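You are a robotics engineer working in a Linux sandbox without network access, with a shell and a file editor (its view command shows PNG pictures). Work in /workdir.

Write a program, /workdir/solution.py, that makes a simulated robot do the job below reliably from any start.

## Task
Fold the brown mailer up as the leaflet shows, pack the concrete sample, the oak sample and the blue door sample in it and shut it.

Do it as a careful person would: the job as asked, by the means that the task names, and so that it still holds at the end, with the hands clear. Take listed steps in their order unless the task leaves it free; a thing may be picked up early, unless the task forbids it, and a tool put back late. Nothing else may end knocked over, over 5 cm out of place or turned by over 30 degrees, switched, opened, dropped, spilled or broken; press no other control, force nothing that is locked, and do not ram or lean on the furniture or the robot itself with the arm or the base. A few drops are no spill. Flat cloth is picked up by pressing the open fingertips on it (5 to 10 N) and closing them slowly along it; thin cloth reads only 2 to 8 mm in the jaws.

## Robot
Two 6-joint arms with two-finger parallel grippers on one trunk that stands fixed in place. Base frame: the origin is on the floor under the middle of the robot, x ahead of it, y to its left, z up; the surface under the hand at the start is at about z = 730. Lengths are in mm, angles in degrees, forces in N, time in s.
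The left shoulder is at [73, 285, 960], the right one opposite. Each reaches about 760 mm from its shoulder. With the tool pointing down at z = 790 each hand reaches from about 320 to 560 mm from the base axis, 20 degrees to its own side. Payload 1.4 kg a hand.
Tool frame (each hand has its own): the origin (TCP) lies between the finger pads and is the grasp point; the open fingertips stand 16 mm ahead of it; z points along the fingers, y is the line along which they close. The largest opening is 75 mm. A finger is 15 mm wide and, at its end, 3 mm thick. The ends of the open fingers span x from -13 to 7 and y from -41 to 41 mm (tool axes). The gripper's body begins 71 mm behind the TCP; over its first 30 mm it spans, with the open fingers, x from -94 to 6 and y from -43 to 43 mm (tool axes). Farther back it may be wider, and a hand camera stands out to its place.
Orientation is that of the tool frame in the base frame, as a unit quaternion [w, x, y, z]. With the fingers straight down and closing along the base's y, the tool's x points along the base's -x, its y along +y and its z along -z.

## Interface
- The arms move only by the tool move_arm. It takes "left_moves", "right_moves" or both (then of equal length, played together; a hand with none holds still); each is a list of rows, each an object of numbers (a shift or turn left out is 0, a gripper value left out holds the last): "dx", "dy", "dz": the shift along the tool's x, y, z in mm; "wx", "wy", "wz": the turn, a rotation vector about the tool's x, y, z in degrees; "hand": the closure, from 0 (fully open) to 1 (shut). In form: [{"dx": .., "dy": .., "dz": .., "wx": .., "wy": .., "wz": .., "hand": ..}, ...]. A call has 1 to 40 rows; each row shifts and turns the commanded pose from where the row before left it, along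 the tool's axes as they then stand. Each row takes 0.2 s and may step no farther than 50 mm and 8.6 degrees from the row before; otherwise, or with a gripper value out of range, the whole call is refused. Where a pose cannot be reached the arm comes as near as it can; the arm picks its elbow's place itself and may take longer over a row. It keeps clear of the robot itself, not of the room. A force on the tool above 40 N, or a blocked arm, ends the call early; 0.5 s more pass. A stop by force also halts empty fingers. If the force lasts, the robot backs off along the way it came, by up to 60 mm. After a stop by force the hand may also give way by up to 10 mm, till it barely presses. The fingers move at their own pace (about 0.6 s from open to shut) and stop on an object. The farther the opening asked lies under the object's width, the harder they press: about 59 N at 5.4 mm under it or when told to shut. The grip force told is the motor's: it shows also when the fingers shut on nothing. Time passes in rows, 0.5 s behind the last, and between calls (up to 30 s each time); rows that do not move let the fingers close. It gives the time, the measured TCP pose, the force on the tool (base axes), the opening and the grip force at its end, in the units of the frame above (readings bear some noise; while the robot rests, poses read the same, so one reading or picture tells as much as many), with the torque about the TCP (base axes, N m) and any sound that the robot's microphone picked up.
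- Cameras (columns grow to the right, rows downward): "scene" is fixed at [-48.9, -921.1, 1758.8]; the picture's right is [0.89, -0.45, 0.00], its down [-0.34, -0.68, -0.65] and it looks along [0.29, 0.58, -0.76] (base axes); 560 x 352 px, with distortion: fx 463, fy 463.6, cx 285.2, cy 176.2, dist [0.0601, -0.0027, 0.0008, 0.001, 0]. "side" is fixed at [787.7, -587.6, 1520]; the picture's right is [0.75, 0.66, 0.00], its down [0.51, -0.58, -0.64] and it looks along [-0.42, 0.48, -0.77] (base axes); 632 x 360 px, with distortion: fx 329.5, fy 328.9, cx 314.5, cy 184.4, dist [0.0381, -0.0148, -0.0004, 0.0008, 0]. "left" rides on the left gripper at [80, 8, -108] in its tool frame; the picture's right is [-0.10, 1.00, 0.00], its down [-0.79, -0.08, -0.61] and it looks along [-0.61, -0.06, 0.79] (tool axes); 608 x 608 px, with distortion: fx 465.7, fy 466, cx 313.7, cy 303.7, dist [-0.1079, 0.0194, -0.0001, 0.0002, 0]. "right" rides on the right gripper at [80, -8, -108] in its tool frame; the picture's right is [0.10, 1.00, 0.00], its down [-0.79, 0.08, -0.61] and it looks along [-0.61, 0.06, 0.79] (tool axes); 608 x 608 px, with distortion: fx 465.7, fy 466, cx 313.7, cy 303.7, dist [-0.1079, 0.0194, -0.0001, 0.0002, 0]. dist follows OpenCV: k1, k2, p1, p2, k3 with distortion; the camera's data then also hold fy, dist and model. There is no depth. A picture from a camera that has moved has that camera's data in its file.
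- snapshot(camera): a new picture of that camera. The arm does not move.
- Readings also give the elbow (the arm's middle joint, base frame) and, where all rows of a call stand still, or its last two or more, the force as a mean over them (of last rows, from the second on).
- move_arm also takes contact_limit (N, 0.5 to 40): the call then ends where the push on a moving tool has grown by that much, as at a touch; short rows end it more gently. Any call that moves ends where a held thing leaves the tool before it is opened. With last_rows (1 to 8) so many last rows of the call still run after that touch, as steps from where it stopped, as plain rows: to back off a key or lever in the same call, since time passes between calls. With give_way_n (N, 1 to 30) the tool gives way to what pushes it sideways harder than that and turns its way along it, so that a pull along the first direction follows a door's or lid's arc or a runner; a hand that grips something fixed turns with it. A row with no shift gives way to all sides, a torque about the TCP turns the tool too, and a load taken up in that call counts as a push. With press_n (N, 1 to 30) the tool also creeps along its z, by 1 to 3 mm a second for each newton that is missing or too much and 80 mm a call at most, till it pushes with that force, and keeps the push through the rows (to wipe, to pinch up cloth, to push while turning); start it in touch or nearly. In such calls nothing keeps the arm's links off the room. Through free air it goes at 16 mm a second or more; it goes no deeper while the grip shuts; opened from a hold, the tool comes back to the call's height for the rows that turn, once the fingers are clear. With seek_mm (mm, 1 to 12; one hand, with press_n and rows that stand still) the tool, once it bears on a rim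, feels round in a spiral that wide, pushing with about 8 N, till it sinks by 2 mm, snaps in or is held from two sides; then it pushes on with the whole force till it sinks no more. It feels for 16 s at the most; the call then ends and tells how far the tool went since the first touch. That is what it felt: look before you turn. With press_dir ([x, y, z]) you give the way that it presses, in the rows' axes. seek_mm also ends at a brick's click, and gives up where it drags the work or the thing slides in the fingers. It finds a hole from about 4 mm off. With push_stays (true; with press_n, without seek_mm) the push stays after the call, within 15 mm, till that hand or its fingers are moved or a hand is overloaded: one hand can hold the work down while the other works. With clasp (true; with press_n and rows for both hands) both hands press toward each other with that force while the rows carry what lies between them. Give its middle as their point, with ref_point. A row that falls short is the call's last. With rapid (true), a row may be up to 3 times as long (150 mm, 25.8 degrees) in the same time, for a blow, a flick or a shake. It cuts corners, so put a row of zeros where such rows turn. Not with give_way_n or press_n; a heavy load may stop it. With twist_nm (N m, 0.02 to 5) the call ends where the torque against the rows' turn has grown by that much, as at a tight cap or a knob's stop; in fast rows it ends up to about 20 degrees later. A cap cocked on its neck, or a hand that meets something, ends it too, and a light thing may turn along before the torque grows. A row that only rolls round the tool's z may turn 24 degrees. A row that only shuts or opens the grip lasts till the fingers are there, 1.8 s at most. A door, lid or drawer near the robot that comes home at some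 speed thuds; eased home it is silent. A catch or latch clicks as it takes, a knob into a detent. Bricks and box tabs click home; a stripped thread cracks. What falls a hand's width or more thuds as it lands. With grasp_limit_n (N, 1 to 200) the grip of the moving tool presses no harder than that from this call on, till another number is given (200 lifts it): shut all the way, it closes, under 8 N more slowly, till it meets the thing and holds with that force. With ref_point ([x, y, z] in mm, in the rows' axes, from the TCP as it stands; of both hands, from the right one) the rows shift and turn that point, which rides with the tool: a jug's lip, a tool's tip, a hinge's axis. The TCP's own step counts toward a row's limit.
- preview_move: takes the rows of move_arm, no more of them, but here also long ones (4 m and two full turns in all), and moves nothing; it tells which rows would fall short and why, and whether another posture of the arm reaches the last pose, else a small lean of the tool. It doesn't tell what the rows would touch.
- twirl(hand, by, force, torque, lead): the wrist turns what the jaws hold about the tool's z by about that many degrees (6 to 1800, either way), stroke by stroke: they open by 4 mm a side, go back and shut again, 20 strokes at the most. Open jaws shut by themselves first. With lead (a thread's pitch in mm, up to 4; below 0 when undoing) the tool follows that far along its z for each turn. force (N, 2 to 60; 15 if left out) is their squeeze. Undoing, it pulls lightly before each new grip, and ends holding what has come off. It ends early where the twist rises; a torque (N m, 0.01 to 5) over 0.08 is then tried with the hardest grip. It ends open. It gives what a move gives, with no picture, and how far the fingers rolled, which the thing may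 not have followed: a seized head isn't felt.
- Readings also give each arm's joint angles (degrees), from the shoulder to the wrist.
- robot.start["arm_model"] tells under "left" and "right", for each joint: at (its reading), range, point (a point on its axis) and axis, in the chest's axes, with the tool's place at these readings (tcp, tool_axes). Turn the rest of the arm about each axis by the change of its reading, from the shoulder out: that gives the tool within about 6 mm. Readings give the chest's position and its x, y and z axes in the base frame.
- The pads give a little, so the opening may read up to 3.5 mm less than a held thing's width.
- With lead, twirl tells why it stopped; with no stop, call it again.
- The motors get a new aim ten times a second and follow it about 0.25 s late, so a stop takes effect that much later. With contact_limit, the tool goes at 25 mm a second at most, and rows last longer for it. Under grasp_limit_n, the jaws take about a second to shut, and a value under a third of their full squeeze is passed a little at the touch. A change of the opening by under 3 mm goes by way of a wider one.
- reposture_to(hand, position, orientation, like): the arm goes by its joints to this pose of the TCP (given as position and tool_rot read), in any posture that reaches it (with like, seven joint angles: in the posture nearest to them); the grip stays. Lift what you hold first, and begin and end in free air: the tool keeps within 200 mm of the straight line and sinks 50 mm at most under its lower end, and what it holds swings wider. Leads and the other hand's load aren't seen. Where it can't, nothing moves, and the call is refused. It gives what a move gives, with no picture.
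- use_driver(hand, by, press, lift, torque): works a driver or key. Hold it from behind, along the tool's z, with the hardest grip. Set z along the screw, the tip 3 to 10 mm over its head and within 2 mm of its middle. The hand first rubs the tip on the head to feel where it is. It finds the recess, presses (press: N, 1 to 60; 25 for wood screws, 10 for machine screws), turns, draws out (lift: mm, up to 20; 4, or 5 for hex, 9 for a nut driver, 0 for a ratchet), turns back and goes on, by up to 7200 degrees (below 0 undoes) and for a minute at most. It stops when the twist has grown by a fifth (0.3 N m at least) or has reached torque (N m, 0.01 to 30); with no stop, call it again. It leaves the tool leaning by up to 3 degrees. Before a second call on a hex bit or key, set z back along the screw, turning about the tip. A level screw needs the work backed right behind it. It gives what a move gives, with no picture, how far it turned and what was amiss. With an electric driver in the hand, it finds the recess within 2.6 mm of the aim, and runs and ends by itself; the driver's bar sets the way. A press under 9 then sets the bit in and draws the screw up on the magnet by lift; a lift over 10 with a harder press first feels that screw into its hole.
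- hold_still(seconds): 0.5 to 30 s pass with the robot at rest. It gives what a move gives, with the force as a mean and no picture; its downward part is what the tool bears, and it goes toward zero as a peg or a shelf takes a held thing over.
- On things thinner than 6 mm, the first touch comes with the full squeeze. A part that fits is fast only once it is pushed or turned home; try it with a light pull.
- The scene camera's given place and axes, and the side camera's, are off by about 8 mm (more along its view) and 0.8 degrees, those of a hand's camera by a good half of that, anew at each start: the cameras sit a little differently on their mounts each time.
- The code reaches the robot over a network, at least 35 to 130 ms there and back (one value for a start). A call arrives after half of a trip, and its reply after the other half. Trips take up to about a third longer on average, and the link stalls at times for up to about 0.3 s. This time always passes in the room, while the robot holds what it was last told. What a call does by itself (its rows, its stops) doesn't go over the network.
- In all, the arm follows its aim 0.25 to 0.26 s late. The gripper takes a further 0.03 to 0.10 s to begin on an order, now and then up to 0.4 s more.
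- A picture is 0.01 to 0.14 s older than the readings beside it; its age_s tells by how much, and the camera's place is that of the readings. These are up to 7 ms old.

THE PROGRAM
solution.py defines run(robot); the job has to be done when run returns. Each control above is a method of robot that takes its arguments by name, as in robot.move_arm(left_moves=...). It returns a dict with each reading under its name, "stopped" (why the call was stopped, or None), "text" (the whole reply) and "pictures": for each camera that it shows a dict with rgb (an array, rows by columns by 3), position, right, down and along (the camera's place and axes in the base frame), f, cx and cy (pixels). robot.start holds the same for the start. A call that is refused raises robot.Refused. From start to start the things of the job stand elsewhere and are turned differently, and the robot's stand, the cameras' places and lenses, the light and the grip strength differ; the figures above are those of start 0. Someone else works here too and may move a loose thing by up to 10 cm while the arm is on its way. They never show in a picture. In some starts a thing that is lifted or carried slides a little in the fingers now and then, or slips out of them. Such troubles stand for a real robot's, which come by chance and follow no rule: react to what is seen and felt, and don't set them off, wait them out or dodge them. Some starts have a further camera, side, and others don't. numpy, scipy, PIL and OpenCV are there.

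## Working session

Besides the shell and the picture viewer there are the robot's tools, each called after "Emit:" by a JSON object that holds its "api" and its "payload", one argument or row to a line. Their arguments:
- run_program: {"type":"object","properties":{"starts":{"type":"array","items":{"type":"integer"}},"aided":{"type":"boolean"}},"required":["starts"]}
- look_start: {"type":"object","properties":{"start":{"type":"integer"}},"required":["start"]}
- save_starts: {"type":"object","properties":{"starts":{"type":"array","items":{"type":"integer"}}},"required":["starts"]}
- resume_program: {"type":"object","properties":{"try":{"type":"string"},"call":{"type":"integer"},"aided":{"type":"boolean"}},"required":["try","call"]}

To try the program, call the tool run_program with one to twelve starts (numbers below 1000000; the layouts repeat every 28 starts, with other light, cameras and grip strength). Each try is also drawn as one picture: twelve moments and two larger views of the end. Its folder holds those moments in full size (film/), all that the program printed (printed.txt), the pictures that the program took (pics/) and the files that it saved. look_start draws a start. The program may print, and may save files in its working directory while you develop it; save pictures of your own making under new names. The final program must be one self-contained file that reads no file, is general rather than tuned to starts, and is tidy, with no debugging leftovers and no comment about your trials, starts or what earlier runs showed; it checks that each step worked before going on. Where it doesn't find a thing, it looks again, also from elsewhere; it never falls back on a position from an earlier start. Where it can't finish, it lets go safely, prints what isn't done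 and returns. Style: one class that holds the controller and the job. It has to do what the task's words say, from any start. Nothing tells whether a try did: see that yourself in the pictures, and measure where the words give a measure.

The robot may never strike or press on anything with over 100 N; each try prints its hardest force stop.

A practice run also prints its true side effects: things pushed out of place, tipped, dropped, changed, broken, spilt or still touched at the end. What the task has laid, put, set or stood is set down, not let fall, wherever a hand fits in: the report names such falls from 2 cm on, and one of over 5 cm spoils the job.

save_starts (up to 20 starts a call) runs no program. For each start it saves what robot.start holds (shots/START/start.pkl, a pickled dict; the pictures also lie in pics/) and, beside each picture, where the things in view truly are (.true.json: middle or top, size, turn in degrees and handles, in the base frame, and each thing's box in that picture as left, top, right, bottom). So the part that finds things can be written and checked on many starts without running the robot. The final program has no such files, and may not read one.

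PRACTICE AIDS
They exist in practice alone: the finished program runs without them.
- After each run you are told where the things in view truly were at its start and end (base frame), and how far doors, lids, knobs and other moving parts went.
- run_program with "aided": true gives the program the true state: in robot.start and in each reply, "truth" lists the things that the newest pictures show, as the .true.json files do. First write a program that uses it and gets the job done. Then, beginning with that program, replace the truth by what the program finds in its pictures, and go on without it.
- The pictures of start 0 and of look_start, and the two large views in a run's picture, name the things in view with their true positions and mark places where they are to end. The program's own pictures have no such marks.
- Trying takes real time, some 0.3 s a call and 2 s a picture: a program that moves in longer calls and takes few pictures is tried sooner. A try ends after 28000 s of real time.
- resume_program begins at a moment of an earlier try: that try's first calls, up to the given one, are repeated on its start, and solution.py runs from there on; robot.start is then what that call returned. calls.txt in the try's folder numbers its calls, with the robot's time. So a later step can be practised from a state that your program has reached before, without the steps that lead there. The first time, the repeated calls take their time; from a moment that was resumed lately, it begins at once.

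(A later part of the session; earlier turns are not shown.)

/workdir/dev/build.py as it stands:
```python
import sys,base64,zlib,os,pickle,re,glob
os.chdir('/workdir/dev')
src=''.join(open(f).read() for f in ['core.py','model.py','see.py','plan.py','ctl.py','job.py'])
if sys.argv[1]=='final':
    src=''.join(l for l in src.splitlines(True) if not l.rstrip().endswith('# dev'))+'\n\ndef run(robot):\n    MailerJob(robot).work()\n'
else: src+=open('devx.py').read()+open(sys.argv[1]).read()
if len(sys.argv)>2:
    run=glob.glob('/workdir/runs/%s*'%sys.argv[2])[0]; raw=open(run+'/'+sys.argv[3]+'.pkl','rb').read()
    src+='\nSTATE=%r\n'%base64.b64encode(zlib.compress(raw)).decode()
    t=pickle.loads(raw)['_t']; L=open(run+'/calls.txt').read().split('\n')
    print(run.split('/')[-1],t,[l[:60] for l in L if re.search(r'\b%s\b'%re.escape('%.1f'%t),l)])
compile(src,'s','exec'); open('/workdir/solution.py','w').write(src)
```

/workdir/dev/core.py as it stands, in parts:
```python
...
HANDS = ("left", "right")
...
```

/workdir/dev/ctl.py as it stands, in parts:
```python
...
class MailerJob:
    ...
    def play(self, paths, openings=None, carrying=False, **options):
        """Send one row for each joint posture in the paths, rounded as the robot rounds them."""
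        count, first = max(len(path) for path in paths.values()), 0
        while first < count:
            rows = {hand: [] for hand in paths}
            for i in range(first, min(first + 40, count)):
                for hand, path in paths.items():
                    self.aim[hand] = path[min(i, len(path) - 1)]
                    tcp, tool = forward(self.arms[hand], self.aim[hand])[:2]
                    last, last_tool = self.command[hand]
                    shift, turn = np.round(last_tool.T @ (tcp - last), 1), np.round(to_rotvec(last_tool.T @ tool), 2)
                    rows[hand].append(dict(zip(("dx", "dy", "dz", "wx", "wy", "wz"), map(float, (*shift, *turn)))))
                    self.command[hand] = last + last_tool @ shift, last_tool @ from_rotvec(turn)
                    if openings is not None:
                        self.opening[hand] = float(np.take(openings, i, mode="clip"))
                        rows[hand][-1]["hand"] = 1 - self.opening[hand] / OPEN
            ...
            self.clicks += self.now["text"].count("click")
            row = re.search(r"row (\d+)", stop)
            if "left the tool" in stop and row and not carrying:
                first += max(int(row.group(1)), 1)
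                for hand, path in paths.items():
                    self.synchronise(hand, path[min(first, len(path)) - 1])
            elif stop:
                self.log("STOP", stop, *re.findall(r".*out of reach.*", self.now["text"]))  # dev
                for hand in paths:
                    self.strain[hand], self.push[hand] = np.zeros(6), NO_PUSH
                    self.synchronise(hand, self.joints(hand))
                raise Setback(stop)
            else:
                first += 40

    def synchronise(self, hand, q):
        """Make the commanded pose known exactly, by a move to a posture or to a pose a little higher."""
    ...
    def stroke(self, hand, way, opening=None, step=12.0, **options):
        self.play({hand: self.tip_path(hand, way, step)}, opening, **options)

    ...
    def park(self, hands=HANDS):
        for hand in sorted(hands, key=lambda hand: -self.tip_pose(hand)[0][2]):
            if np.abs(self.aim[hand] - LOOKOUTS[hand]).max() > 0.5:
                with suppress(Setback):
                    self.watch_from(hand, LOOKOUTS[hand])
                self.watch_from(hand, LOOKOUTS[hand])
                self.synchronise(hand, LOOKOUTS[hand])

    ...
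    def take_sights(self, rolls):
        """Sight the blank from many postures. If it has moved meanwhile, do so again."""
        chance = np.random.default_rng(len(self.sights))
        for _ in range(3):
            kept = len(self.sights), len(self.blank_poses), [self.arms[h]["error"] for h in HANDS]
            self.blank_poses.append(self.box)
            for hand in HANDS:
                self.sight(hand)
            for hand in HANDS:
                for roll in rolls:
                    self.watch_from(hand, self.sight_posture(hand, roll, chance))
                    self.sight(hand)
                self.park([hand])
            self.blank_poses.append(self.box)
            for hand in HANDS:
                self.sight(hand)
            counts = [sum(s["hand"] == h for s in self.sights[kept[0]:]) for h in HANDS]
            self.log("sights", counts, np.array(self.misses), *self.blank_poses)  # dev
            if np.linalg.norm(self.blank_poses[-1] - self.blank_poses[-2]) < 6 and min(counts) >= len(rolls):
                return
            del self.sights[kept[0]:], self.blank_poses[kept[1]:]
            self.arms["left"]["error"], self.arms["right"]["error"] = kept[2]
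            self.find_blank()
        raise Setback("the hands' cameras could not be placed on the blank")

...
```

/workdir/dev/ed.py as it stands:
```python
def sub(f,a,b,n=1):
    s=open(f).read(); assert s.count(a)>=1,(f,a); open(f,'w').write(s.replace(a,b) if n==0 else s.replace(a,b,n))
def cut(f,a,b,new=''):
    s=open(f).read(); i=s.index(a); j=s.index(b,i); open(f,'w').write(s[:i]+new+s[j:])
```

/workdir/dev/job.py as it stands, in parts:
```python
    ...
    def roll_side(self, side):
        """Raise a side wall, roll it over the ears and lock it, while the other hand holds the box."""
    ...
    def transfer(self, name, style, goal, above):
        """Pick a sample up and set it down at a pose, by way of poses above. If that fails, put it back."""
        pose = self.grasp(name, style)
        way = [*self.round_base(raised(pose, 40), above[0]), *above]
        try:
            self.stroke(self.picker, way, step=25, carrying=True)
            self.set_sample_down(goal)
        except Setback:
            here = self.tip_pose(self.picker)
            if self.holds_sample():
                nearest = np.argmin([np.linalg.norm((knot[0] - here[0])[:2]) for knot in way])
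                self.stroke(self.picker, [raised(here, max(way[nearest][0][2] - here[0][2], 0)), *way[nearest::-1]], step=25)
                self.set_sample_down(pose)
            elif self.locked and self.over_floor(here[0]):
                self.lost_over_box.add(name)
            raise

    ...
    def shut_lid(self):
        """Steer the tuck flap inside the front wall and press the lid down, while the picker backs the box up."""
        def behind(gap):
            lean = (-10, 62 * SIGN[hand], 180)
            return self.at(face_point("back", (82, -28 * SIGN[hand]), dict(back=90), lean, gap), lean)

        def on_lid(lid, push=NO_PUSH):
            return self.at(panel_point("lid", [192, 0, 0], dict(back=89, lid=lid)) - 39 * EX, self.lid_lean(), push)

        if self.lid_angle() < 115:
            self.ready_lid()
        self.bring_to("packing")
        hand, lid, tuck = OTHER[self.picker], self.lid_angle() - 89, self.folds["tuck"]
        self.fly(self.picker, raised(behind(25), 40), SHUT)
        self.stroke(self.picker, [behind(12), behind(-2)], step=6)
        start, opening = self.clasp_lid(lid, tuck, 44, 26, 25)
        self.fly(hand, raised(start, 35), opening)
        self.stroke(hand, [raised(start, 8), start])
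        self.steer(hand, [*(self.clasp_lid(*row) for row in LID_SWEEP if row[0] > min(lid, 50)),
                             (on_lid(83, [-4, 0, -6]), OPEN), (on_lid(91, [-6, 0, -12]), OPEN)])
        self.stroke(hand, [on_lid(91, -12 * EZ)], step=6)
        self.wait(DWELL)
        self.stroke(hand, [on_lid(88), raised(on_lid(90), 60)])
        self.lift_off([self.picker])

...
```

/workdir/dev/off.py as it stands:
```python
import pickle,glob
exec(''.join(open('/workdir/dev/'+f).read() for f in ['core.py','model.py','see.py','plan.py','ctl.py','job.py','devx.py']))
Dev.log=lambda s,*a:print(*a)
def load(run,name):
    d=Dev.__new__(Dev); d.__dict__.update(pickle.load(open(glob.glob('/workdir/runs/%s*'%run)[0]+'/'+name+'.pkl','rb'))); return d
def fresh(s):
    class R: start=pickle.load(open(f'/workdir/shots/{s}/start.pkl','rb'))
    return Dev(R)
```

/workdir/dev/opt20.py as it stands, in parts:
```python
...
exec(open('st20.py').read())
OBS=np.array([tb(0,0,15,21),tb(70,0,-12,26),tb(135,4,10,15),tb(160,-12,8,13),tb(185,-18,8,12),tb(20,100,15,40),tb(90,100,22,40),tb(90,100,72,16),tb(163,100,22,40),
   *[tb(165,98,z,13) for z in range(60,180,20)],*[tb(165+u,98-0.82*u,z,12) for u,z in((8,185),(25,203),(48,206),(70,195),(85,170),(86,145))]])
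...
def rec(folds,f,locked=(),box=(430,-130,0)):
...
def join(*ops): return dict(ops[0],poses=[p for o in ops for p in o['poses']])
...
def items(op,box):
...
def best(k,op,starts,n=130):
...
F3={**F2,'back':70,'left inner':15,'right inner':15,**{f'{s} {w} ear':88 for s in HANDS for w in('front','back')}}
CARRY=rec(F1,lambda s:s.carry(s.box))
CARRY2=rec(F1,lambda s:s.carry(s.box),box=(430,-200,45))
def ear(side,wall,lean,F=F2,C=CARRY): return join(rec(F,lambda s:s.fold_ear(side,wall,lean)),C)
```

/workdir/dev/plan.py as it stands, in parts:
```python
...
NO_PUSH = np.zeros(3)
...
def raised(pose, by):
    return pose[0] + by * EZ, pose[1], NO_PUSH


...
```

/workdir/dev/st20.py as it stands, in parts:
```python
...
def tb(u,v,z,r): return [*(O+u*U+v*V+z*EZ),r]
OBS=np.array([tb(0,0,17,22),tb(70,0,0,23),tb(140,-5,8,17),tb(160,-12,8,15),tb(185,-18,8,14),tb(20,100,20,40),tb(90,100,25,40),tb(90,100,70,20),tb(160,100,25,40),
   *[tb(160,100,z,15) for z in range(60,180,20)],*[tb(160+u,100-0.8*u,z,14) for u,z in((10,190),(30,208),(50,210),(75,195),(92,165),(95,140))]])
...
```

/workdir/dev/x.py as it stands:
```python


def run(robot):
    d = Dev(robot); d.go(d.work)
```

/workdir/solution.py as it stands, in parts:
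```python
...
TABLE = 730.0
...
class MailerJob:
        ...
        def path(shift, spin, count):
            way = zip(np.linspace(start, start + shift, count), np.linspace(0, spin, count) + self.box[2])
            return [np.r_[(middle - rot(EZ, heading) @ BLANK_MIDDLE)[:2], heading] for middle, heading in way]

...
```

Emit:
{"api": "run_program", "payload": {
  "starts": [20,48,76],
  "aided": true
}}

```text
start 20: the program ran to its end; ended at 1495 s after 816 calls; force stops 0; side effects: none; picture: runs/085_start20/film.png
truly, at the start (base frame, mm): brown mailer middle [250.0, -352.0, 731.0], turned 139.0 degrees; concrete sample middle [272.0, 1.0, 738.0], turned -116.0 degrees; brown mailer inside top [248.0, -355.0, 733.0], turned 139.0 degrees; oak sample middle [385.0, -35.0, 738.0], turned -144.0 degrees; blue door sample middle [409.0, -147.0, 738.0], turned 61.0 degrees; brown mailer left front ear middle [410.0, -362.0, 731.0], turned to -0.0 degrees (shut 90.0, open 0.0); brown mailer left outer wall middle [357.0, -443.0, 731.0], turned to 0.0 degrees (shut 90.0, open 0.0); brown mailer left wall top middle [387.0, -469.0, 731.0], turned to 0.0 degrees (shut 90.0, open 0.0); brown mailer front wall middle [314.0, -278.0, 731.0], turned to 0.0 degrees (shut 90.0, open 0.0); brown mailer left inner wall middle [417.0, -495.0, 731.0], turned to 0.0 degrees (shut 90.0, open 0.0); brown mailer left back ear middle [284.0, -509.0, 731.0], turned to 0.0 degrees (shut 90.0, open 0.0); soap pump flange middle [491.0, 180.0, 760.0], turned -135.0 degrees; brown mailer back wall middle [186.0, -427.0, 731.0], turned to -0.0 degrees (shut 90.0, open 0.0); spout bush middle [407.0, 124.0, 747.0], turned -135.0 degrees; soap pump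 middle [541.0, 131.0, 778.0], turned -135.0 degrees; brown mailer right front ear middle [216.0, -196.0, 731.0], turned to -0.0 degrees (shut 90.0, open 0.0)
truly, at the end (base frame, mm): brown mailer middle [362.0, -63.0, 731.0], turned -105.0 degrees; concrete sample middle [375.0, -1.0, 741.0], turned 69.0 degrees; brown mailer inside top [366.0, -65.0, 733.0], turned -105.0 degrees; oak sample middle [343.0, -119.0, 741.0], turned 79.0 degrees; blue door sample middle [361.0, -60.0, 741.0], turned 76.0 degrees; brown mailer left wall top middle [389.0, 33.0, 805.0], turned to 83.9 degrees (shut 90.0, open 0.0); brown mailer right wall top middle [336.0, -160.0, 805.0], turned to 82.8 degrees (shut 90.0, open 0.0); brown mailer left front ear middle [354.0, 43.0, 768.0], turned to 89.5 degrees (shut 90.0, open 0.0); brown mailer left lid wing middle [388.0, 25.0, 775.0], turned to 90.1 degrees (shut 90.0, open 0.0); brown mailer left outer wall middle [390.0, 36.0, 768.0], turned to 89.7 degrees (shut 90.0, open 0.0); brown mailer left inner wall middle [388.0, 29.0, 769.0], turned to 95.6 degrees (shut 90.0, open 0.0); brown mailer right lid wing middle [339.0, -152.0, 775.0], turned to 91.7 degrees (shut 90.0, open 0.0); brown mailer right outer wall middle [335.0, -163.0, 768.0], turned to 89.7 degrees (shut 90.0, open 0.0); brown mailer right front ear middle [301.0, -150.0, 768.0], turned to 89.5 degrees (shut 90.0, open 0.0); brown mailer right inner wall middle [337.0, -156.0, 769.0], turned to 96.6 degrees (shut 90.0, open 0.0); brown mailer lid middle [363.0, -64.0, 802.0], turned to 91.2 degrees (shut 90.0, open 0.0)
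truly, parts that move: brown mailer left front ear turns from 90 (shut) to 0 (open) degrees: -0 at the start, -27.9 to 156.5 on the way, 89.5 at the end; brown mailer left outer wall turns from 90 (shut) to 0 (open) degrees: 0 at the start, -0.4 to 90.3 on the way, 89.7 at the end; brown mailer left wall top turns from 90 (shut) to 0 (open) degrees: 0 at the start, 0 to 99.3 on the way, 83.9 at the end; brown mailer front wall turns from 90 (shut) to 0 (open) degrees: 0 at the start, 0 to 146.9 on the way, 86.5 at the end; brown mailer left inner wall turns from 90 (shut) to 0 (open) degrees: 0 at the start, -0.1 to 110.7 on the way, 95.6 at the end; brown mailer left back ear turns from 90 (shut) to 0 (open) degrees: 0 at the start, -1.2 to 154.2 on the way, 89.6 at the end; brown mailer back wall turns from 90 (shut) to 0 (open) degrees: -0 at the start, -0.1 to 91.1 on the way, 91 at the end; brown mailer right front ear turns from 90 (shut) to 0 (open) degrees: -0 at the start, -27.9 to 148.7 on the way, 89.5 at the end
While I tried to move the samples out of the blank's way: stopped in row 8 (right hand): the held thing left the tool; the commanded pose is now the measured one
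While I tried to pack the samples: stopped in row 15 (right hand): the held thing left the tool; the commanded pose is now the measured one
While I tried to pack the samples: stopped in row 22 (right hand): the held thing left the tool; the commanded pose is now the measured one
The mailer is folded, packed and shut.
t1495 {'front': 86, 'Rfe': 90, 'Ro': 90, 'Lfe': 90, 'back': 91, 'Lo': 90, 'Rt': 83, 'Lt': 84, 'Li': 96, 'Ri': 97, 'Rbe': 90, 'Lbe': 90, 'lid': 91, 'Rw': 92, 'Lw': 90, 'tuck': 88}

start 48: the program ran to its end; ended at 1346 s after 766 calls; force stops 1, the hardest at 40 N; side effects: none; picture: runs/085_start48/film.png
truly, at the start (base frame, mm): brown mailer middle [250.0, -352.0, 731.0], turned 139.0 degrees; concrete sample middle [272.0, 1.0, 738.0], turned -116.0 degrees; brown mailer inside top [248.0, -355.0, 733.0], turned 139.0 degrees; oak sample middle [385.0, -35.0, 738.0], turned -144.0 degrees; blue door sample middle [409.0, -147.0, 738.0], turned 61.0 degrees; brown mailer front wall middle [314.0, -278.0, 731.0], turned to 0.0 degrees (shut 90.0, open 0.0); brown mailer left outer wall middle [357.0, -443.0, 731.0], turned to 0.0 degrees (shut 90.0, open 0.0); brown mailer left front ear middle [410.0, -362.0, 731.0], turned to -0.0 degrees (shut 90.0, open 0.0); soap pump flange middle [491.0, 180.0, 760.0], turned -135.0 degrees; brown mailer back wall middle [186.0, -427.0, 731.0], turned to -0.0 degrees (shut 90.0, open 0.0); brown mailer right front ear middle [216.0, -196.0, 731.0], turned to -0.0 degrees (shut 90.0, open 0.0); brown mailer right outer wall middle [144.0, -261.0, 731.0], turned to 0.0 degrees (shut 90.0, open 0.0); brown mailer left wall top middle [387.0, -469.0, 731.0], turned to 0.0 degrees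 (shut 90.0, open 0.0); brown mailer left back ear middle [284.0, -509.0, 731.0], turned to 0.0 degrees (shut 90.0, open 0.0); spout bush middle [407.0, 124.0, 747.0], turned -135.0 degrees; brown mailer right wall top middle [114.0, -235.0, 731.0], turned to 0.0 degrees (shut 90.0, open 0.0)
truly, at the end (base frame, mm): brown mailer middle [362.0, -62.0, 731.0], turned -105.0 degrees; concrete sample middle [369.0, -2.0, 741.0], turned 71.0 degrees; brown mailer inside top [366.0, -63.0, 733.0], turned -105.0 degrees; oak sample middle [341.0, -121.0, 741.0], turned 81.0 degrees; blue door sample middle [357.0, -61.0, 741.0], turned 77.0 degrees; brown mailer left wall top middle [388.0, 35.0, 805.0], turned to 84.2 degrees (shut 90.0, open 0.0); brown mailer right wall top middle [336.0, -159.0, 805.0], turned to 83.8 degrees (shut 90.0, open 0.0); brown mailer left front ear middle [353.0, 44.0, 768.0], turned to 89.5 degrees (shut 90.0, open 0.0); brown mailer left lid wing middle [387.0, 27.0, 775.0], turned to 89.2 degrees (shut 90.0, open 0.0); brown mailer left outer wall middle [389.0, 38.0, 768.0], turned to 89.7 degrees (shut 90.0, open 0.0); brown mailer left inner wall middle [387.0, 31.0, 769.0], turned to 95.2 degrees (shut 90.0, open 0.0); brown mailer right lid wing middle [339.0, -151.0, 775.0], turned to 89.9 degrees (shut 90.0, open 0.0); brown mailer right outer wall middle [335.0, -162.0, 768.0], turned to 89.7 degrees (shut 90.0, open 0.0); brown mailer right front ear middle [302.0, -149.0, 768.0], turned to 89.5 degrees (shut 90.0, open 0.0); brown mailer right inner wall middle [337.0, -155.0, 769.0], turned to 95.6 degrees (shut 90.0, open 0.0); brown mailer lid middle [362.0, -62.0, 802.0], turned to 91.2 degrees (shut 90.0, open 0.0)
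truly, parts that move: brown mailer front wall turns from 90 (shut) to 0 (open) degrees: 0 at the start, -0.1 to 146.5 on the way, 86.6 at the end; brown mailer left outer wall turns from 90 (shut) to 0 (open) degrees: 0 at the start, -0.1 to 90.3 on the way, 89.7 at the end; brown mailer left front ear turns from 90 (shut) to 0 (open) degrees: -0 at the start, -27.6 to 147.4 on the way, 89.5 at the end; brown mailer back wall turns from 90 (shut) to 0 (open) degrees: -0 at the start, -0 to 91.1 on the way, 91 at the end; brown mailer right front ear turns from 90 (shut) to 0 (open) degrees: -0 at the start, -27.6 to 149.5 on the way, 89.5 at the end; brown mailer right outer wall turns from 90 (shut) to 0 (open) degrees: 0 at the start, -0.2 to 90.4 on the way, 89.7 at the end; brown mailer left wall top turns from 90 (shut) to 0 (open) degrees: 0 at the start, 0 to 98.9 on the way, 84.2 at the end; brown mailer left back ear turns from 90 (shut) to 0 (open) degrees: 0 at the start, -1.2 to 155.2 on the way, 89.6 at the end
While I tried to roll the left side wall: stopped in row 6 (left hand): the force on the tool passed its limit at 40 N (the readings are from after the stop); the commanded pose is now the measured one
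The mailer is folded, packed and shut.
t1346 {'front': 87, 'Rfe': 90, 'Ro': 90, 'Lfe': 90, 'back': 91, 'Lo': 90, 'Rt': 84, 'Lt': 84, 'Li': 95, 'Ri': 96, 'Lbe': 90, 'Rw': 90, 'lid': 91, 'tuck': 88, 'Lw': 89, 'Rbe': 90}

start 76: the program ran to its end; ended at 1361 s after 747 calls; force stops 0; side effects: none; picture: runs/085_start76/film.png
truly, at the start (base frame, mm): brown mailer middle [250.0, -352.0, 731.0], turned 139.0 degrees; concrete sample middle [272.0, 1.0, 738.0], turned -116.0 degrees; brown mailer inside top [248.0, -355.0, 733.0], turned 139.0 degrees; oak sample middle [385.0, -35.0, 738.0], turned -144.0 degrees; blue door sample middle [409.0, -147.0, 738.0], turned 61.0 degrees; brown mailer front wall middle [314.0, -278.0, 731.0], turned to 0.0 degrees (shut 90.0, open 0.0); brown mailer left outer wall middle [357.0, -443.0, 731.0], turned to 0.0 degrees (shut 90.0, open 0.0); brown mailer left front ear middle [410.0, -362.0, 731.0], turned to -0.0 degrees (shut 90.0, open 0.0); brown mailer left wall top middle [387.0, -469.0, 731.0], turned to 0.0 degrees (shut 90.0, open 0.0); brown mailer right front ear middle [216.0, -196.0, 731.0], turned to -0.0 degrees (shut 90.0, open 0.0); spout bush middle [407.0, 124.0, 747.0], turned -135.0 degrees; brown mailer back wall middle [186.0, -427.0, 731.0], turned to -0.0 degrees (shut 90.0, open 0.0); brown mailer left back ear middle [284.0, -509.0, 731.0], turned to 0.0 degrees (shut 90.0, open 0.0); brown mailer left inner wall middle [417.0, -495.0, 731.0], turned to 0.0 degrees (shut 90.0, open 0.0); spout trim ring middle [456.0, 74.0, 736.0], turned -135.0 degrees; soap nozzle middle [511.0, 0.0, 742.0], turned 35.0 degrees
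truly, at the end (base frame, mm): brown mailer middle [366.0, -60.0, 731.0], turned -105.0 degrees; concrete sample middle [378.0, 1.0, 741.0], turned 70.0 degrees; brown mailer inside top [370.0, -61.0, 733.0], turned -105.0 degrees; oak sample middle [350.0, -115.0, 741.0], turned 79.0 degrees; blue door sample middle [365.0, -57.0, 741.0], turned 76.0 degrees; brown mailer left wall top middle [391.0, 36.0, 805.0], turned to 84.3 degrees (shut 90.0, open 0.0); brown mailer right wall top middle [340.0, -157.0, 805.0], turned to 82.7 degrees (shut 90.0, open 0.0); brown mailer left front ear middle [357.0, 46.0, 768.0], turned to 89.5 degrees (shut 90.0, open 0.0); brown mailer left lid wing middle [390.0, 28.0, 775.0], turned to 90.8 degrees (shut 90.0, open 0.0); brown mailer left outer wall middle [392.0, 40.0, 768.0], turned to 89.7 degrees (shut 90.0, open 0.0); brown mailer left inner wall middle [390.0, 33.0, 769.0], turned to 95.1 degrees (shut 90.0, open 0.0); brown mailer right lid wing middle [344.0, -149.0, 775.0], turned to 90.7 degrees (shut 90.0, open 0.0); brown mailer right outer wall middle [340.0, -161.0, 768.0], turned to 89.7 degrees (shut 90.0, open 0.0); brown mailer right front ear middle [306.0, -148.0, 768.0], turned to 89.5 degrees (shut 90.0, open 0.0); brown mailer lid middle [366.0, -60.0, 802.0], turned to 91.2 degrees (shut 90.0, open 0.0); brown mailer right inner wall middle [341.0, -154.0, 769.0], turned to 96.6 degrees (shut 90.0, open 0.0)
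truly, parts that move: brown mailer front wall turns from 90 (shut) to 0 (open) degrees: 0 at the start, -0.1 to 147.5 on the way, 86.7 at the end; brown mailer left outer wall turns from 90 (shut) to 0 (open) degrees: 0 at the start, -0.1 to 90.4 on the way, 89.7 at the end; brown mailer left front ear turns from 90 (shut) to 0 (open) degrees: -0 at the start, -29.2 to 153.8 on the way, 89.5 at the end; brown mailer left wall top turns from 90 (shut) to 0 (open) degrees: 0 at the start, 0 to 99.1 on the way, 84.3 at the end; brown mailer right front ear turns from 90 (shut) to 0 (open) degrees: -0 at the start, -29.2 to 149.5 on the way, 89.5 at the end; brown mailer back wall turns from 90 (shut) to 0 (open) degrees: -0 at the start, -0 to 91.1 on the way, 91 at the end; brown mailer left back ear turns from 90 (shut) to 0 (open) degrees: 0 at the start, -1.2 to 154.8 on the way, 89.6 at the end; brown mailer left inner wall turns from 90 (shut) to 0 (open) degrees: 0 at the start, 0 to 111.4 on the way, 95.1 at the end
The finger slipped off a flap's edge.
The finger slipped off a flap's edge.
The mailer is folded, packed and shut.
t1360 {'Rfe': 90, 'front': 87, 'Rt': 83, 'Ri': 97, 'Ro': 90, 'Lfe': 90, 'back': 91, 'Lo': 90, 'Rbe': 90, 'Lt': 84, 'Li': 95, 'Lbe': 90, 'Rw': 91, 'Lw': 91, 'lid': 91, 'tuck': 88}
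```

```bash
cd /workdir && grep -E -B9 -A8 "STOP" runs/085_start48/log.txt | cut -c1-230; grep -E "MISS|CROWDED| survey " runs/085_start*/log.txt | cut -c1-160 | head -20; cd dev; python - <<'E'
exec(open('off.py').read())
for k in (20,48,76):
    a,b=load('085_start%d'%k,'sighted').things,load('085_start%d'%k,'bent').things
    print(k,[(n,np.round(np.subtract(b[n]['centre'],a[n]['centre'])).tolist(),b[n].get('yaw',0)-a[n].get('yaw',0)) for n in a if 'mailer' not in n and 'sample' not in n and 'centre' in a[n]],[(n,b[n].get('centre'),b[n].get('yaw')) for n in b if n not in a and 'mailer' not in n])
E
```

```text
815    roll_side>grip_ear r(38 -99 38) e(-4 1 -6) F(-6 -1 23) w2 box(0 -2 1) back=87 Rbe=90 
818    roll_side>tip_lid_back>fly l(-16 39 218) e(0 1 0) F(0 -1 0) w0 Rbe=91 
822    roll_side>tip_lid_back l(130 36 224) e(-3 -2 -0) F(-2 2 0) w0 box(7 2 -2) lid=-21 tuck=7 Rbe=88 
824      
826    roll_side>tip_lid_back l(15 38 231) e(-0 -0 -1) F(1 -3 0) w0 lid=-6 tuck=11 
830    look>park>watch_from l(-61 326 328) e(-0 0 -0) F(-0 -3 3) w75  
831 LOOK 27 [ 431.6 -159.6   14.3] off [-3.3  1.5 -0.3] n [0.6] front=86-1 Lfe=84-12 back=87+1 Rw=-9+9 lid=-6-1 tuck=11+6 Rbe=88+2
835    roll_side>slip_under>fly l(1 265 48) e(1 0 -1) F(1 -1 -1) w0 box(-3 1 -0)  
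836    roll_side>slip_under l(-1 263 12) e(-1 0 0) F(-1 1 3) w0  
838 STOP stopped in row 6 (left hand): the force on the tool passed its limit at 40 N (the readings are from after the stop); the commanded pose is now the measured one
838    roll_side>slip_under l(1 246 7) e(0 0 -0) F(-0 1 -0) w0 box(-3 0 -0) back=88 
839    withdraw>let_go l(0 246 7) e(-0 -0 -0) F(0 0 0) w0  
840    withdraw>let_go l(0 244 10) e(-0 -2 3) F(-0 0 3) w12 box(-3 -2 1) Lt=4 Li=19 Rbe=89 
842    withdraw>let_go>lift_off l(-21 316 67) e(1 0 -1) F(1 -1 -2) w12 Li=15 
843    withdraw>let_go r(72 -102 87) e(37 -3 43) F(-0 1 -1) w2 box(31 -11 7) tilt17 back=80 Rbe=94 
844    withdraw>let_go r(74 -101 90) e(39 -2 45) F(0 1 -1) w12 box(27 -12 8) front=85 back=69 Rt=0 Li=14 Rbe=91 
846    withdraw>let_go>lift_off r(-5 -104 139) e(29 -3 29) F(2 -0 -0) w12 Lt=1 
849    look>park>watch_from r(-197 -103 323) e(-17 -3 -8) F(-0 -2 2) w75 Lbe=90 
runs/085_start20/log.txt:67 survey 240
runs/085_start20/log.txt:87 survey 243
runs/085_start20/log.txt:108 survey 243
runs/085_start20/log.txt:141 survey 0
runs/085_start48/log.txt:64 survey 235
runs/085_start48/log.txt:84 survey 236
runs/085_start48/log.txt:103 survey 234
runs/085_start48/log.txt:134 survey 0
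runs/085_start76/log.txt:66 survey 245
runs/085_start76/log.txt:86 survey 245
runs/085_start76/log.txt:106 survey 252
runs/085_start76/log.txt:139 survey 0
20 [('soap pump flange', [0.0, 0.0, 0.0], 0.0), ('spout bush', [11.0, -6.0, 0.0], 11.0), ('soap pump', [0.0, 0.0, 0.0], 0.0), ('spout trim ring', [2.0, 1.0, 0.0], 0.0), ('soap nozzle', [1.0, 0.0, 0.0], 1.0), ('swivel spout', [0.0, 0.0, 0.0], 0.0)] [('leaflet', [430.0, -727.0, 863.0], -135.0)]
48 [('soap pump flange', [0.0, 0.0, 0.0], 0.0), ('spout bush', [4.0, -2.0, 0.0], 3.0), ('soap pump', [0.0, 0.0, 0.0], 0.0), ('spout trim ring', [0.0, 0.0, 0.0], 0.0), ('soap nozzle', [0.0, 0.0, 0.0], 0.0), ('swivel spout', [0.0, 0.0, 0.0], 0.0), ('leaflet', [0.0, 0.0, 0.0], 0.0)] []
76 [('spout bush', [7.0, -5.0, 0.0], 10.0), ('spout trim ring', [0.0, 0.0, 0.0], 0.0), ('soap nozzle', [-1.0, 1.0, 0.0], -6.0), ('swivel spout', [0.0, 0.0, 0.0], 0.0), ('soap pump flange', [0.0, 0.0, 0.0], 0.0), ('soap pump', [0.0, 0.0, 0.0], 0.0)] [('leaflet', [430.0, -727.0, 863.0], -135.0)]
```

View /workdir/runs/085_start48/film.png

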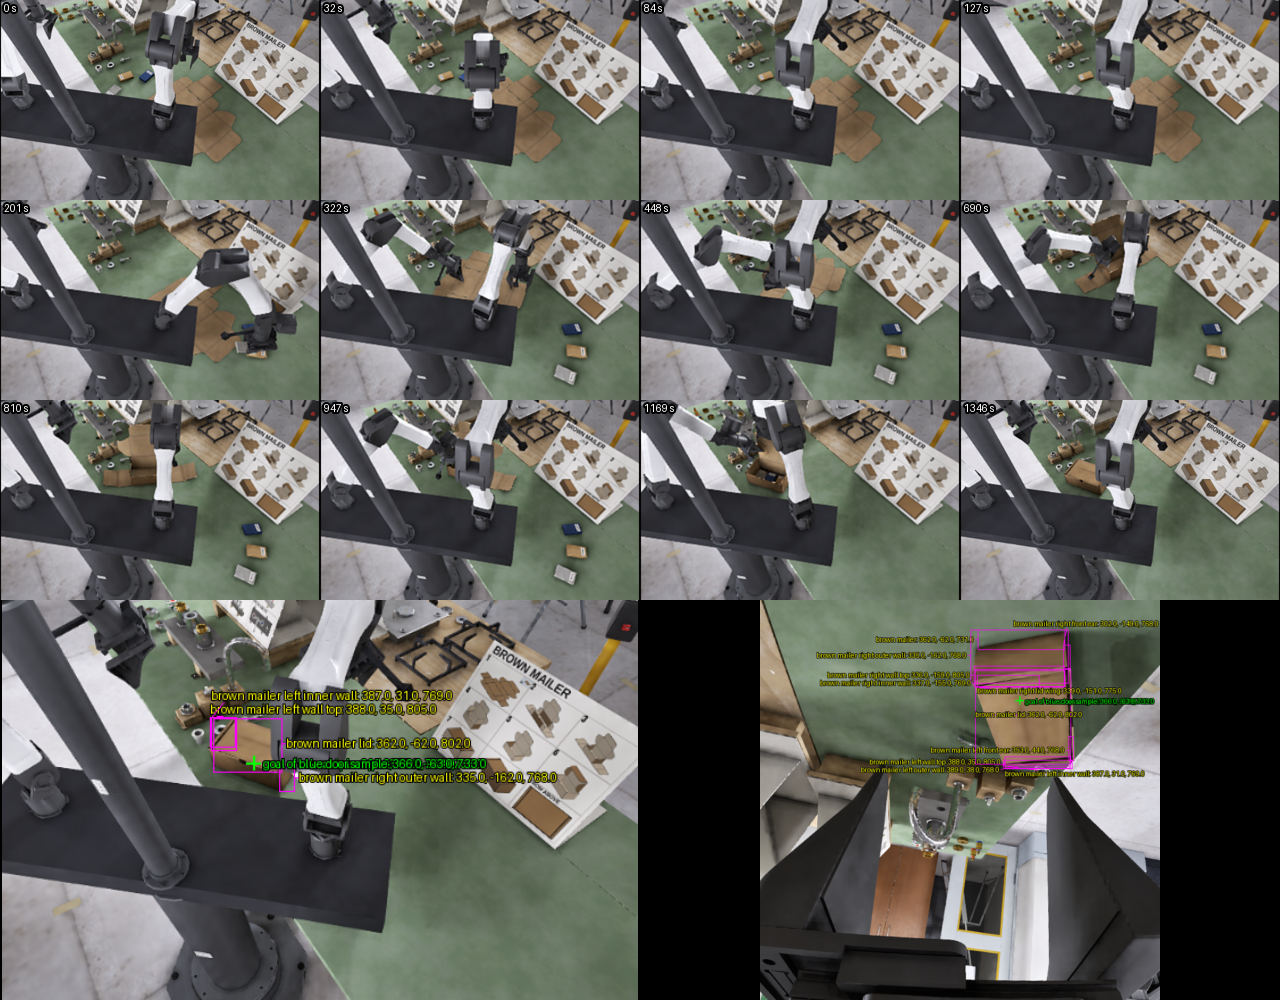

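```bash
cd /workdir/dev; python - <<'E'
exec(open('off.py').read())
for k in (20,48,76):
    prev=None
    for m in 'sighted cleared flat front walls ears peeled left right packed bent'.split():
        t=load('085_start%d'%k,m).things; cur={n:(*t[n]['centre'][:2],t[n]['yaw']) for n in ('spout bush','spout trim ring','soap nozzle')}
        if cur!=prev: print(k,m,cur)
        prev=cur
print(t['spout bush'],t['spout trim ring'],t['soap nozzle'])
E
cat > c.py <<'E'
exec(open('opt20.py').read())
best('side1',join(rec(F3,lambda s:s.roll_side('left')),CARRY if ARGS==['0'] else CARRY2),[(421,-175,16),(450,-190,25)] if ARGS==['0'] else [(450,-190,28),(480,-190,38)])
E
(python c.py 0 > s0.txt 2>&1 &  python c.py 1 > s1.txt 2>&1; wait); cat s0.txt s1.txt; cd ..; grep -h "left the tool" runs/08[0-5]*/log.txt | grep -v STOP | cut -c1-150 | awk '{print $2}' | sort | uniq -c
```

```text
20 sighted {'spout bush': (407.0, 124.0, -135.0), 'spout trim ring': (456.0, 74.0, -135.0), 'soap nozzle': (511.0, 0.0, 35.0)}
20 ears {'spout bush': (407.0, 124.0, -135.0), 'spout trim ring': (456.0, 74.0, -135.0), 'soap nozzle': (512.0, 0.0, 36.0)}
20 left {'spout bush': (418.0, 118.0, -124.0), 'spout trim ring': (458.0, 75.0, -135.0), 'soap nozzle': (512.0, 0.0, 36.0)}
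48 sighted {'spout bush': (407.0, 124.0, -135.0), 'spout trim ring': (456.0, 74.0, -135.0), 'soap nozzle': (511.0, 0.0, 35.0)}
48 left {'spout bush': (411.0, 122.0, -132.0), 'spout trim ring': (456.0, 74.0, -135.0), 'soap nozzle': (511.0, 0.0, 35.0)}
76 sighted {'spout bush': (407.0, 124.0, -135.0), 'spout trim ring': (456.0, 74.0, -135.0), 'soap nozzle': (511.0, 0.0, 35.0)}
76 ears {'spout bush': (407.0, 124.0, -135.0), 'spout trim ring': (456.0, 74.0, -135.0), 'soap nozzle': (510.0, 1.0, 29.0)}
76 left {'spout bush': (414.0, 119.0, -125.0), 'spout trim ring': (456.0, 74.0, -135.0), 'soap nozzle': (510.0, 1.0, 29.0)}
{'name': 'spout bush', 'centre': [414.0, 119.0, 747.0], 'size': [34.0, 34.0, 35.0], 'yaw': -125.0, 'tilt': 0, 'foot_top_z': [730.0, 765.0]} {'name': 'spout trim ring', 'centre': [456.0, 74.0, 736.0], 'size': [42.0, 42.0, 13.0], 'yaw': -135.0, 'tilt': 0, 'foot_top_z': [730.0, 743.0]} {'name': 'soap nozzle', 'centre': [510.0, 1.0, 742.0], 'size': [25.0, 68.0, 24.0], 'yaw': 29.0, 'tilt': 0, 'foot_top_z': [730.0, 754.0]}
side1 [ 432. -183.   19.] 10 | r[-67 -56 113]j5=10 l[-51 100  93]own=10 l[  0 265  48]own=10 l[  0 263  11]own=11
side1 [ 435. -180.   19.] 10 | r[-67 -56 113]j5=10 l[  0 237   4]bush=11 l[-51 100  93]own=12 l[  0 265  48]own=12
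side1 [ 463. -176.   25.] 11 | l[  0 265  48]own=11 l[  0 263  11]own=12 card ring=12 l[  0 237   4]bush=12
side1 [ 478. -176.   28.] 12 | card ring=12 l[  0 265  48]own=12 l[-51 100  93]stretch=12 l[  0 263  11]own=12
```

```bash
cd /workdir/dev; python - <<'E'
exec(open('ed.py').read())
sub('opt20.py','tb(0,0,15,21),tb(70,0,-12,26),tb(135,4,10,15),tb(160,-12,8,13),tb(185,-18,8,12)','tb(0,0,22,23),tb(70,0,-2,24),[499,18,742,16],[511,0,740,12],[528,-24,740,10]')
sub('st20.py','tb(0,0,17,22),tb(70,0,0,23),tb(140,-5,8,17),tb(160,-12,8,15),tb(185,-18,8,14)','tb(0,0,22,23),tb(70,0,-2,24),[499,18,742,16],[511,0,740,12],[528,-24,740,10]')
sub('ctl.py','''                for hand in paths:
                    self.strain[hand], self.push[hand] = np.zeros(6), NO_PUSH''','''                for hand in HANDS:
                    self.strain[hand], self.push[hand] = np.zeros(6), NO_PUSH''')
E
cat > c.py <<'E'
exec(open('opt20.py').read())
def show(k,o,xs):
    for x in xs: print(k,x,*['%s=%.0f'%(b,a) for a,b,_ in sorted(items(o,x),key=lambda i:i[0])[:6]])
if ARGS==['0']:
    o=join(rec(F3,lambda s:s.roll_side('left')),CARRY); show('s1',o,[(421,-165,16),(432,-183,19),(436,-190,20),(444,-187,18),(440,-195,21),(448,-192,19)])
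else:
    o=ear('right','back',(18,-15,240)); show('rb',o,[(345,-205,-19),(340,-212,-19),(338,-220,-20),(345,-247,-25),(342,-262,-27)])
    o=ear('left','front',(5,10,120)); show('lf',o,[(340,-212,-19),(353,-262,-24),(342,-262,-27)])
E
(python c.py 0 > s0.txt 2>&1 &  python c.py 1 > s1.txt 2>&1; wait); cat s0.txt s1.txt; cd ..; grep -l "left the tool" runs/0[5-8]*/log.txt | wc -l;  grep -h "left the tool" runs/0[5-8]*/log.txt | grep -v " STOP " | awk '{print $2}' | sort | uniq -c
```

```text
s1 (421, -165, 16) l[  0 237   4]bush=3 card bush=5 l[-51 100  93]own=6 l[  0 265  48]own=13 l[  0 263  11]own=13 l[  0 237  24]bush=15
s1 (432, -183, 19) l[  0 237   4]bush=6 r[-67 -56 113]j5=10 l[-51 100  93]own=10 l[  0 265  48]own=10 l[  0 263  11]own=11 card bush=15
s1 (436, -190, 20) l[  0 237   4]bush=6 r[-67 -56 113]j5=7 l[  0 265  48]own=10 l[  0 263  11]own=10 l[-51 100  93]own=12 r[-64 -28  44]j5=13
s1 (444, -187, 18) l[  0 237   4]bush=-1 l[  0 263  11]bush=5 card ring=9 r[-67 -56 113]j5=10 l[  0 237  24]bush=12 r[-64 -28  44]j5=16
s1 (440, -195, 21) r[-67 -56 113]j5=5 l[  0 237   4]bush=6 l[  0 265  48]own=9 l[  0 263  11]own=10 r[-64 -28  44]j5=10 l[-51 100  93]own=14
s1 (448, -192, 19) l[  0 237   4]bush=-2 l[  0 263  11]bush=6 r[-67 -56 113]j5=8 card ring=10 l[  0 237  24]bush=12 r[-64 -28  44]j5=13
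rb (345, -205, -19) card noz0=3 r[ 39 -65  33]j2=6 r[  84 -191   51]j3=7 r[ 49 -59  31]j2=7 r[ 28 -78  35]j2=8 r[ -14 -148   85]own=11
rb (340, -212, -19) r[ 39 -65  33]j2=5 card noz0=6 r[  84 -191   51]j3=6 r[ 49 -59  31]j2=6 r[ 28 -78  35]j2=8 r[ -14 -148   85]own=9
rb (338, -220, -20) r[ 39 -65  33]j2=5 r[ 49 -59  31]j2=5 r[  84 -191   51]j3=6 r[ -14 -148   85]own=7 r[ 28 -78  35]j2=7 card noz0=8
rb (345, -247, -25) r[ -14 -148   85]own=3 r[  84 -191   51]j3=5 r[ 39 -65  33]j2=5 r[  15 -119   39]own=5 r[ 49 -59  31]j2=6 r[  84 -171   26]board=8
rb (342, -262, -27) r[ -14 -148   85]own=-1 r[  15 -119   39]own=2 r[  19 -103   32]own=4 r[ 28 -78  35]own=4 r[  84 -191   51]j3=5 r[ 39 -65  33]j2=5
lf (340, -212, -19) card noz0=6 l[-46  64  31]j5=11 l[-38  71  33]j5=12 l[-29  83  34]j5=13 l[-90 137  23]j5=13 l[-23 104  32]j5=15
lf (353, -262, -24) card noz2=14 l[-46  64  31]j5=15 l[-38  71  33]j5=15 l[-29  83  34]j5=16 l[-90 137  23]j5=17 l[-23 104  32]j5=18
lf (342, -262, -27) r[-64 -28  44]own=10 r[ -10 -160   64]own=15 card noz2=17 l[-46  64  31]j5=17 l[-38  71  33]j5=18 r[  -6 -152   15]own=19
10
      1 shut_lid>steer>glide
```

```bash
cd /workdir/dev; python - <<'E'
exec(open('ed.py').read())
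sub('plan.py','(421, -165, 16)','(421, -192, 19)')
sub('plan.py','(345, -205, -19)','(340, -215, -19)')
sub('ctl.py','''                for hand, path in paths.items():
                    self.synchronise(hand, path[min(first, len(path)) - 1])''','''                for hand in HANDS:
                    self.synchronise(hand, paths[hand][:first][-1] if hand in paths else self.aim[hand])''')
E
python dry20.py; python build.py final; awk 'length>120{print FILENAME": "FNR": "$0}' ../solution.py; python -m pyflakes ../solution.py; python -m pycodestyle --max-line-length=120 ../solution.py | head
```

```text
start 20
aside blue [ 409. -147.  151.] 56 (180, 28, 0) [ 168. -680. -254.] aside concrete [272.   1. -26.] 15 (180, 14, 0) [  60. -700. -270.] aside oak [385. -35. -54.] 11 (0, 28, 0) [ -48. -650. -107.] s26/26* s15/15 The mailer is folded, packed and shut.
1085 s sim 13 s cpu
 set_aside>close_look>fly own=13r
move the mailer fold_tray>ts>watch_from own=8r
lift the front wall's edge peel_front>peel>braced arms=17
lift the front wall's edge raise_front>slip_under obs=4lring
sweep to [ 340. -215.  -19.] obs=12noz0
move the mailer fold_ear obs=9lring
move the mailer fold_ear>follow obs=10lring
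sweep to [ 353. -262.  -24.] obs=13noz0
lift the right side's edge peel_side>peel>braced own=13r
move the mailer roll_side>slip_under>fly own=10l
move the mailer roll_side>slip_under own=10l obs=14lbush
move the mailer roll_side>steer>glide obs=17lbush
move the mailer roll_side>let_go>lift_off own=9l
move the mailer grasp>close_look>fly own=13r
move the mailer put_in>transfer own=8r
fold the left wing in fold_wing obs=19lstem
fold the left wing in fold_wing>follow arms=21
fold the right wing in fold_wing>follow arms=20
../solution.py: 645:          passes=((390, -275, -60), (360, -265, -30)), swept=(((385, -230), 275), ((400, -150), 320), ((350, -380), 230)),
../solution.py: 1049:         """A posture like those of the work, or else over the blank, from which the camera sees much of the blank's rim."""
../solution.py: 1626:                 self.stroke(self.picker, [raised(here, TABLE + 5 - here[0][2])], step=6, carrying=True, contact_limit=20)
../solution.py: 1659:                 self.stroke(self.picker, [raised(here, max(way[nearest][0][2] - here[0][2], 0)), *way[nearest::-1]], step=25)
python3.13: No module named pyflakes
python3.13: No module named pycodestyle
```

```bash
cd /workdir/dev; python - <<'E'
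exec(open('ed.py').read())
sub('plan.py','''(360, -265, -30)), swept=''','''(360, -265, -30)),
         swept=''')
sub('ctl.py','''"""A posture like those of the work, or else over the blank, from which the camera sees much of the blank's rim."""''','''"""A posture like those of the work, or else over the blank, from which the camera sees much of its rim."""''')
sub('job.py','''            with suppress(Setback):
                self.stroke(self.picker, [raised(here, TABLE + 5 - here[0][2])], step=6, carrying=True, contact_limit=20)
''','''            lowest = raised(here, TABLE + 5 - here[0][2])
            with suppress(Setback):
                self.stroke(self.picker, [lowest], step=6, carrying=True, contact_limit=20)
''')
sub('job.py','''                self.stroke(self.picker, [raised(here, max(way[nearest][0][2] - here[0][2], 0)), *way[nearest::-1]], step=25)
''','''                clear = raised(here, max(way[nearest][0][2] - here[0][2], 0))
                self.stroke(self.picker, [clear, *way[nearest::-1]], step=25)
''')
sub('job.py','''                             (on_lid(83''','''                          (on_lid(83''')
E
python build.py final; awk 'length>120{print FILENAME": "FNR": "$0}' ../solution.py; for f in core model see plan ctl job; do cp $f.py ${f}_v9.py; done; python build.py x.py
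```

```text
(no output)
```

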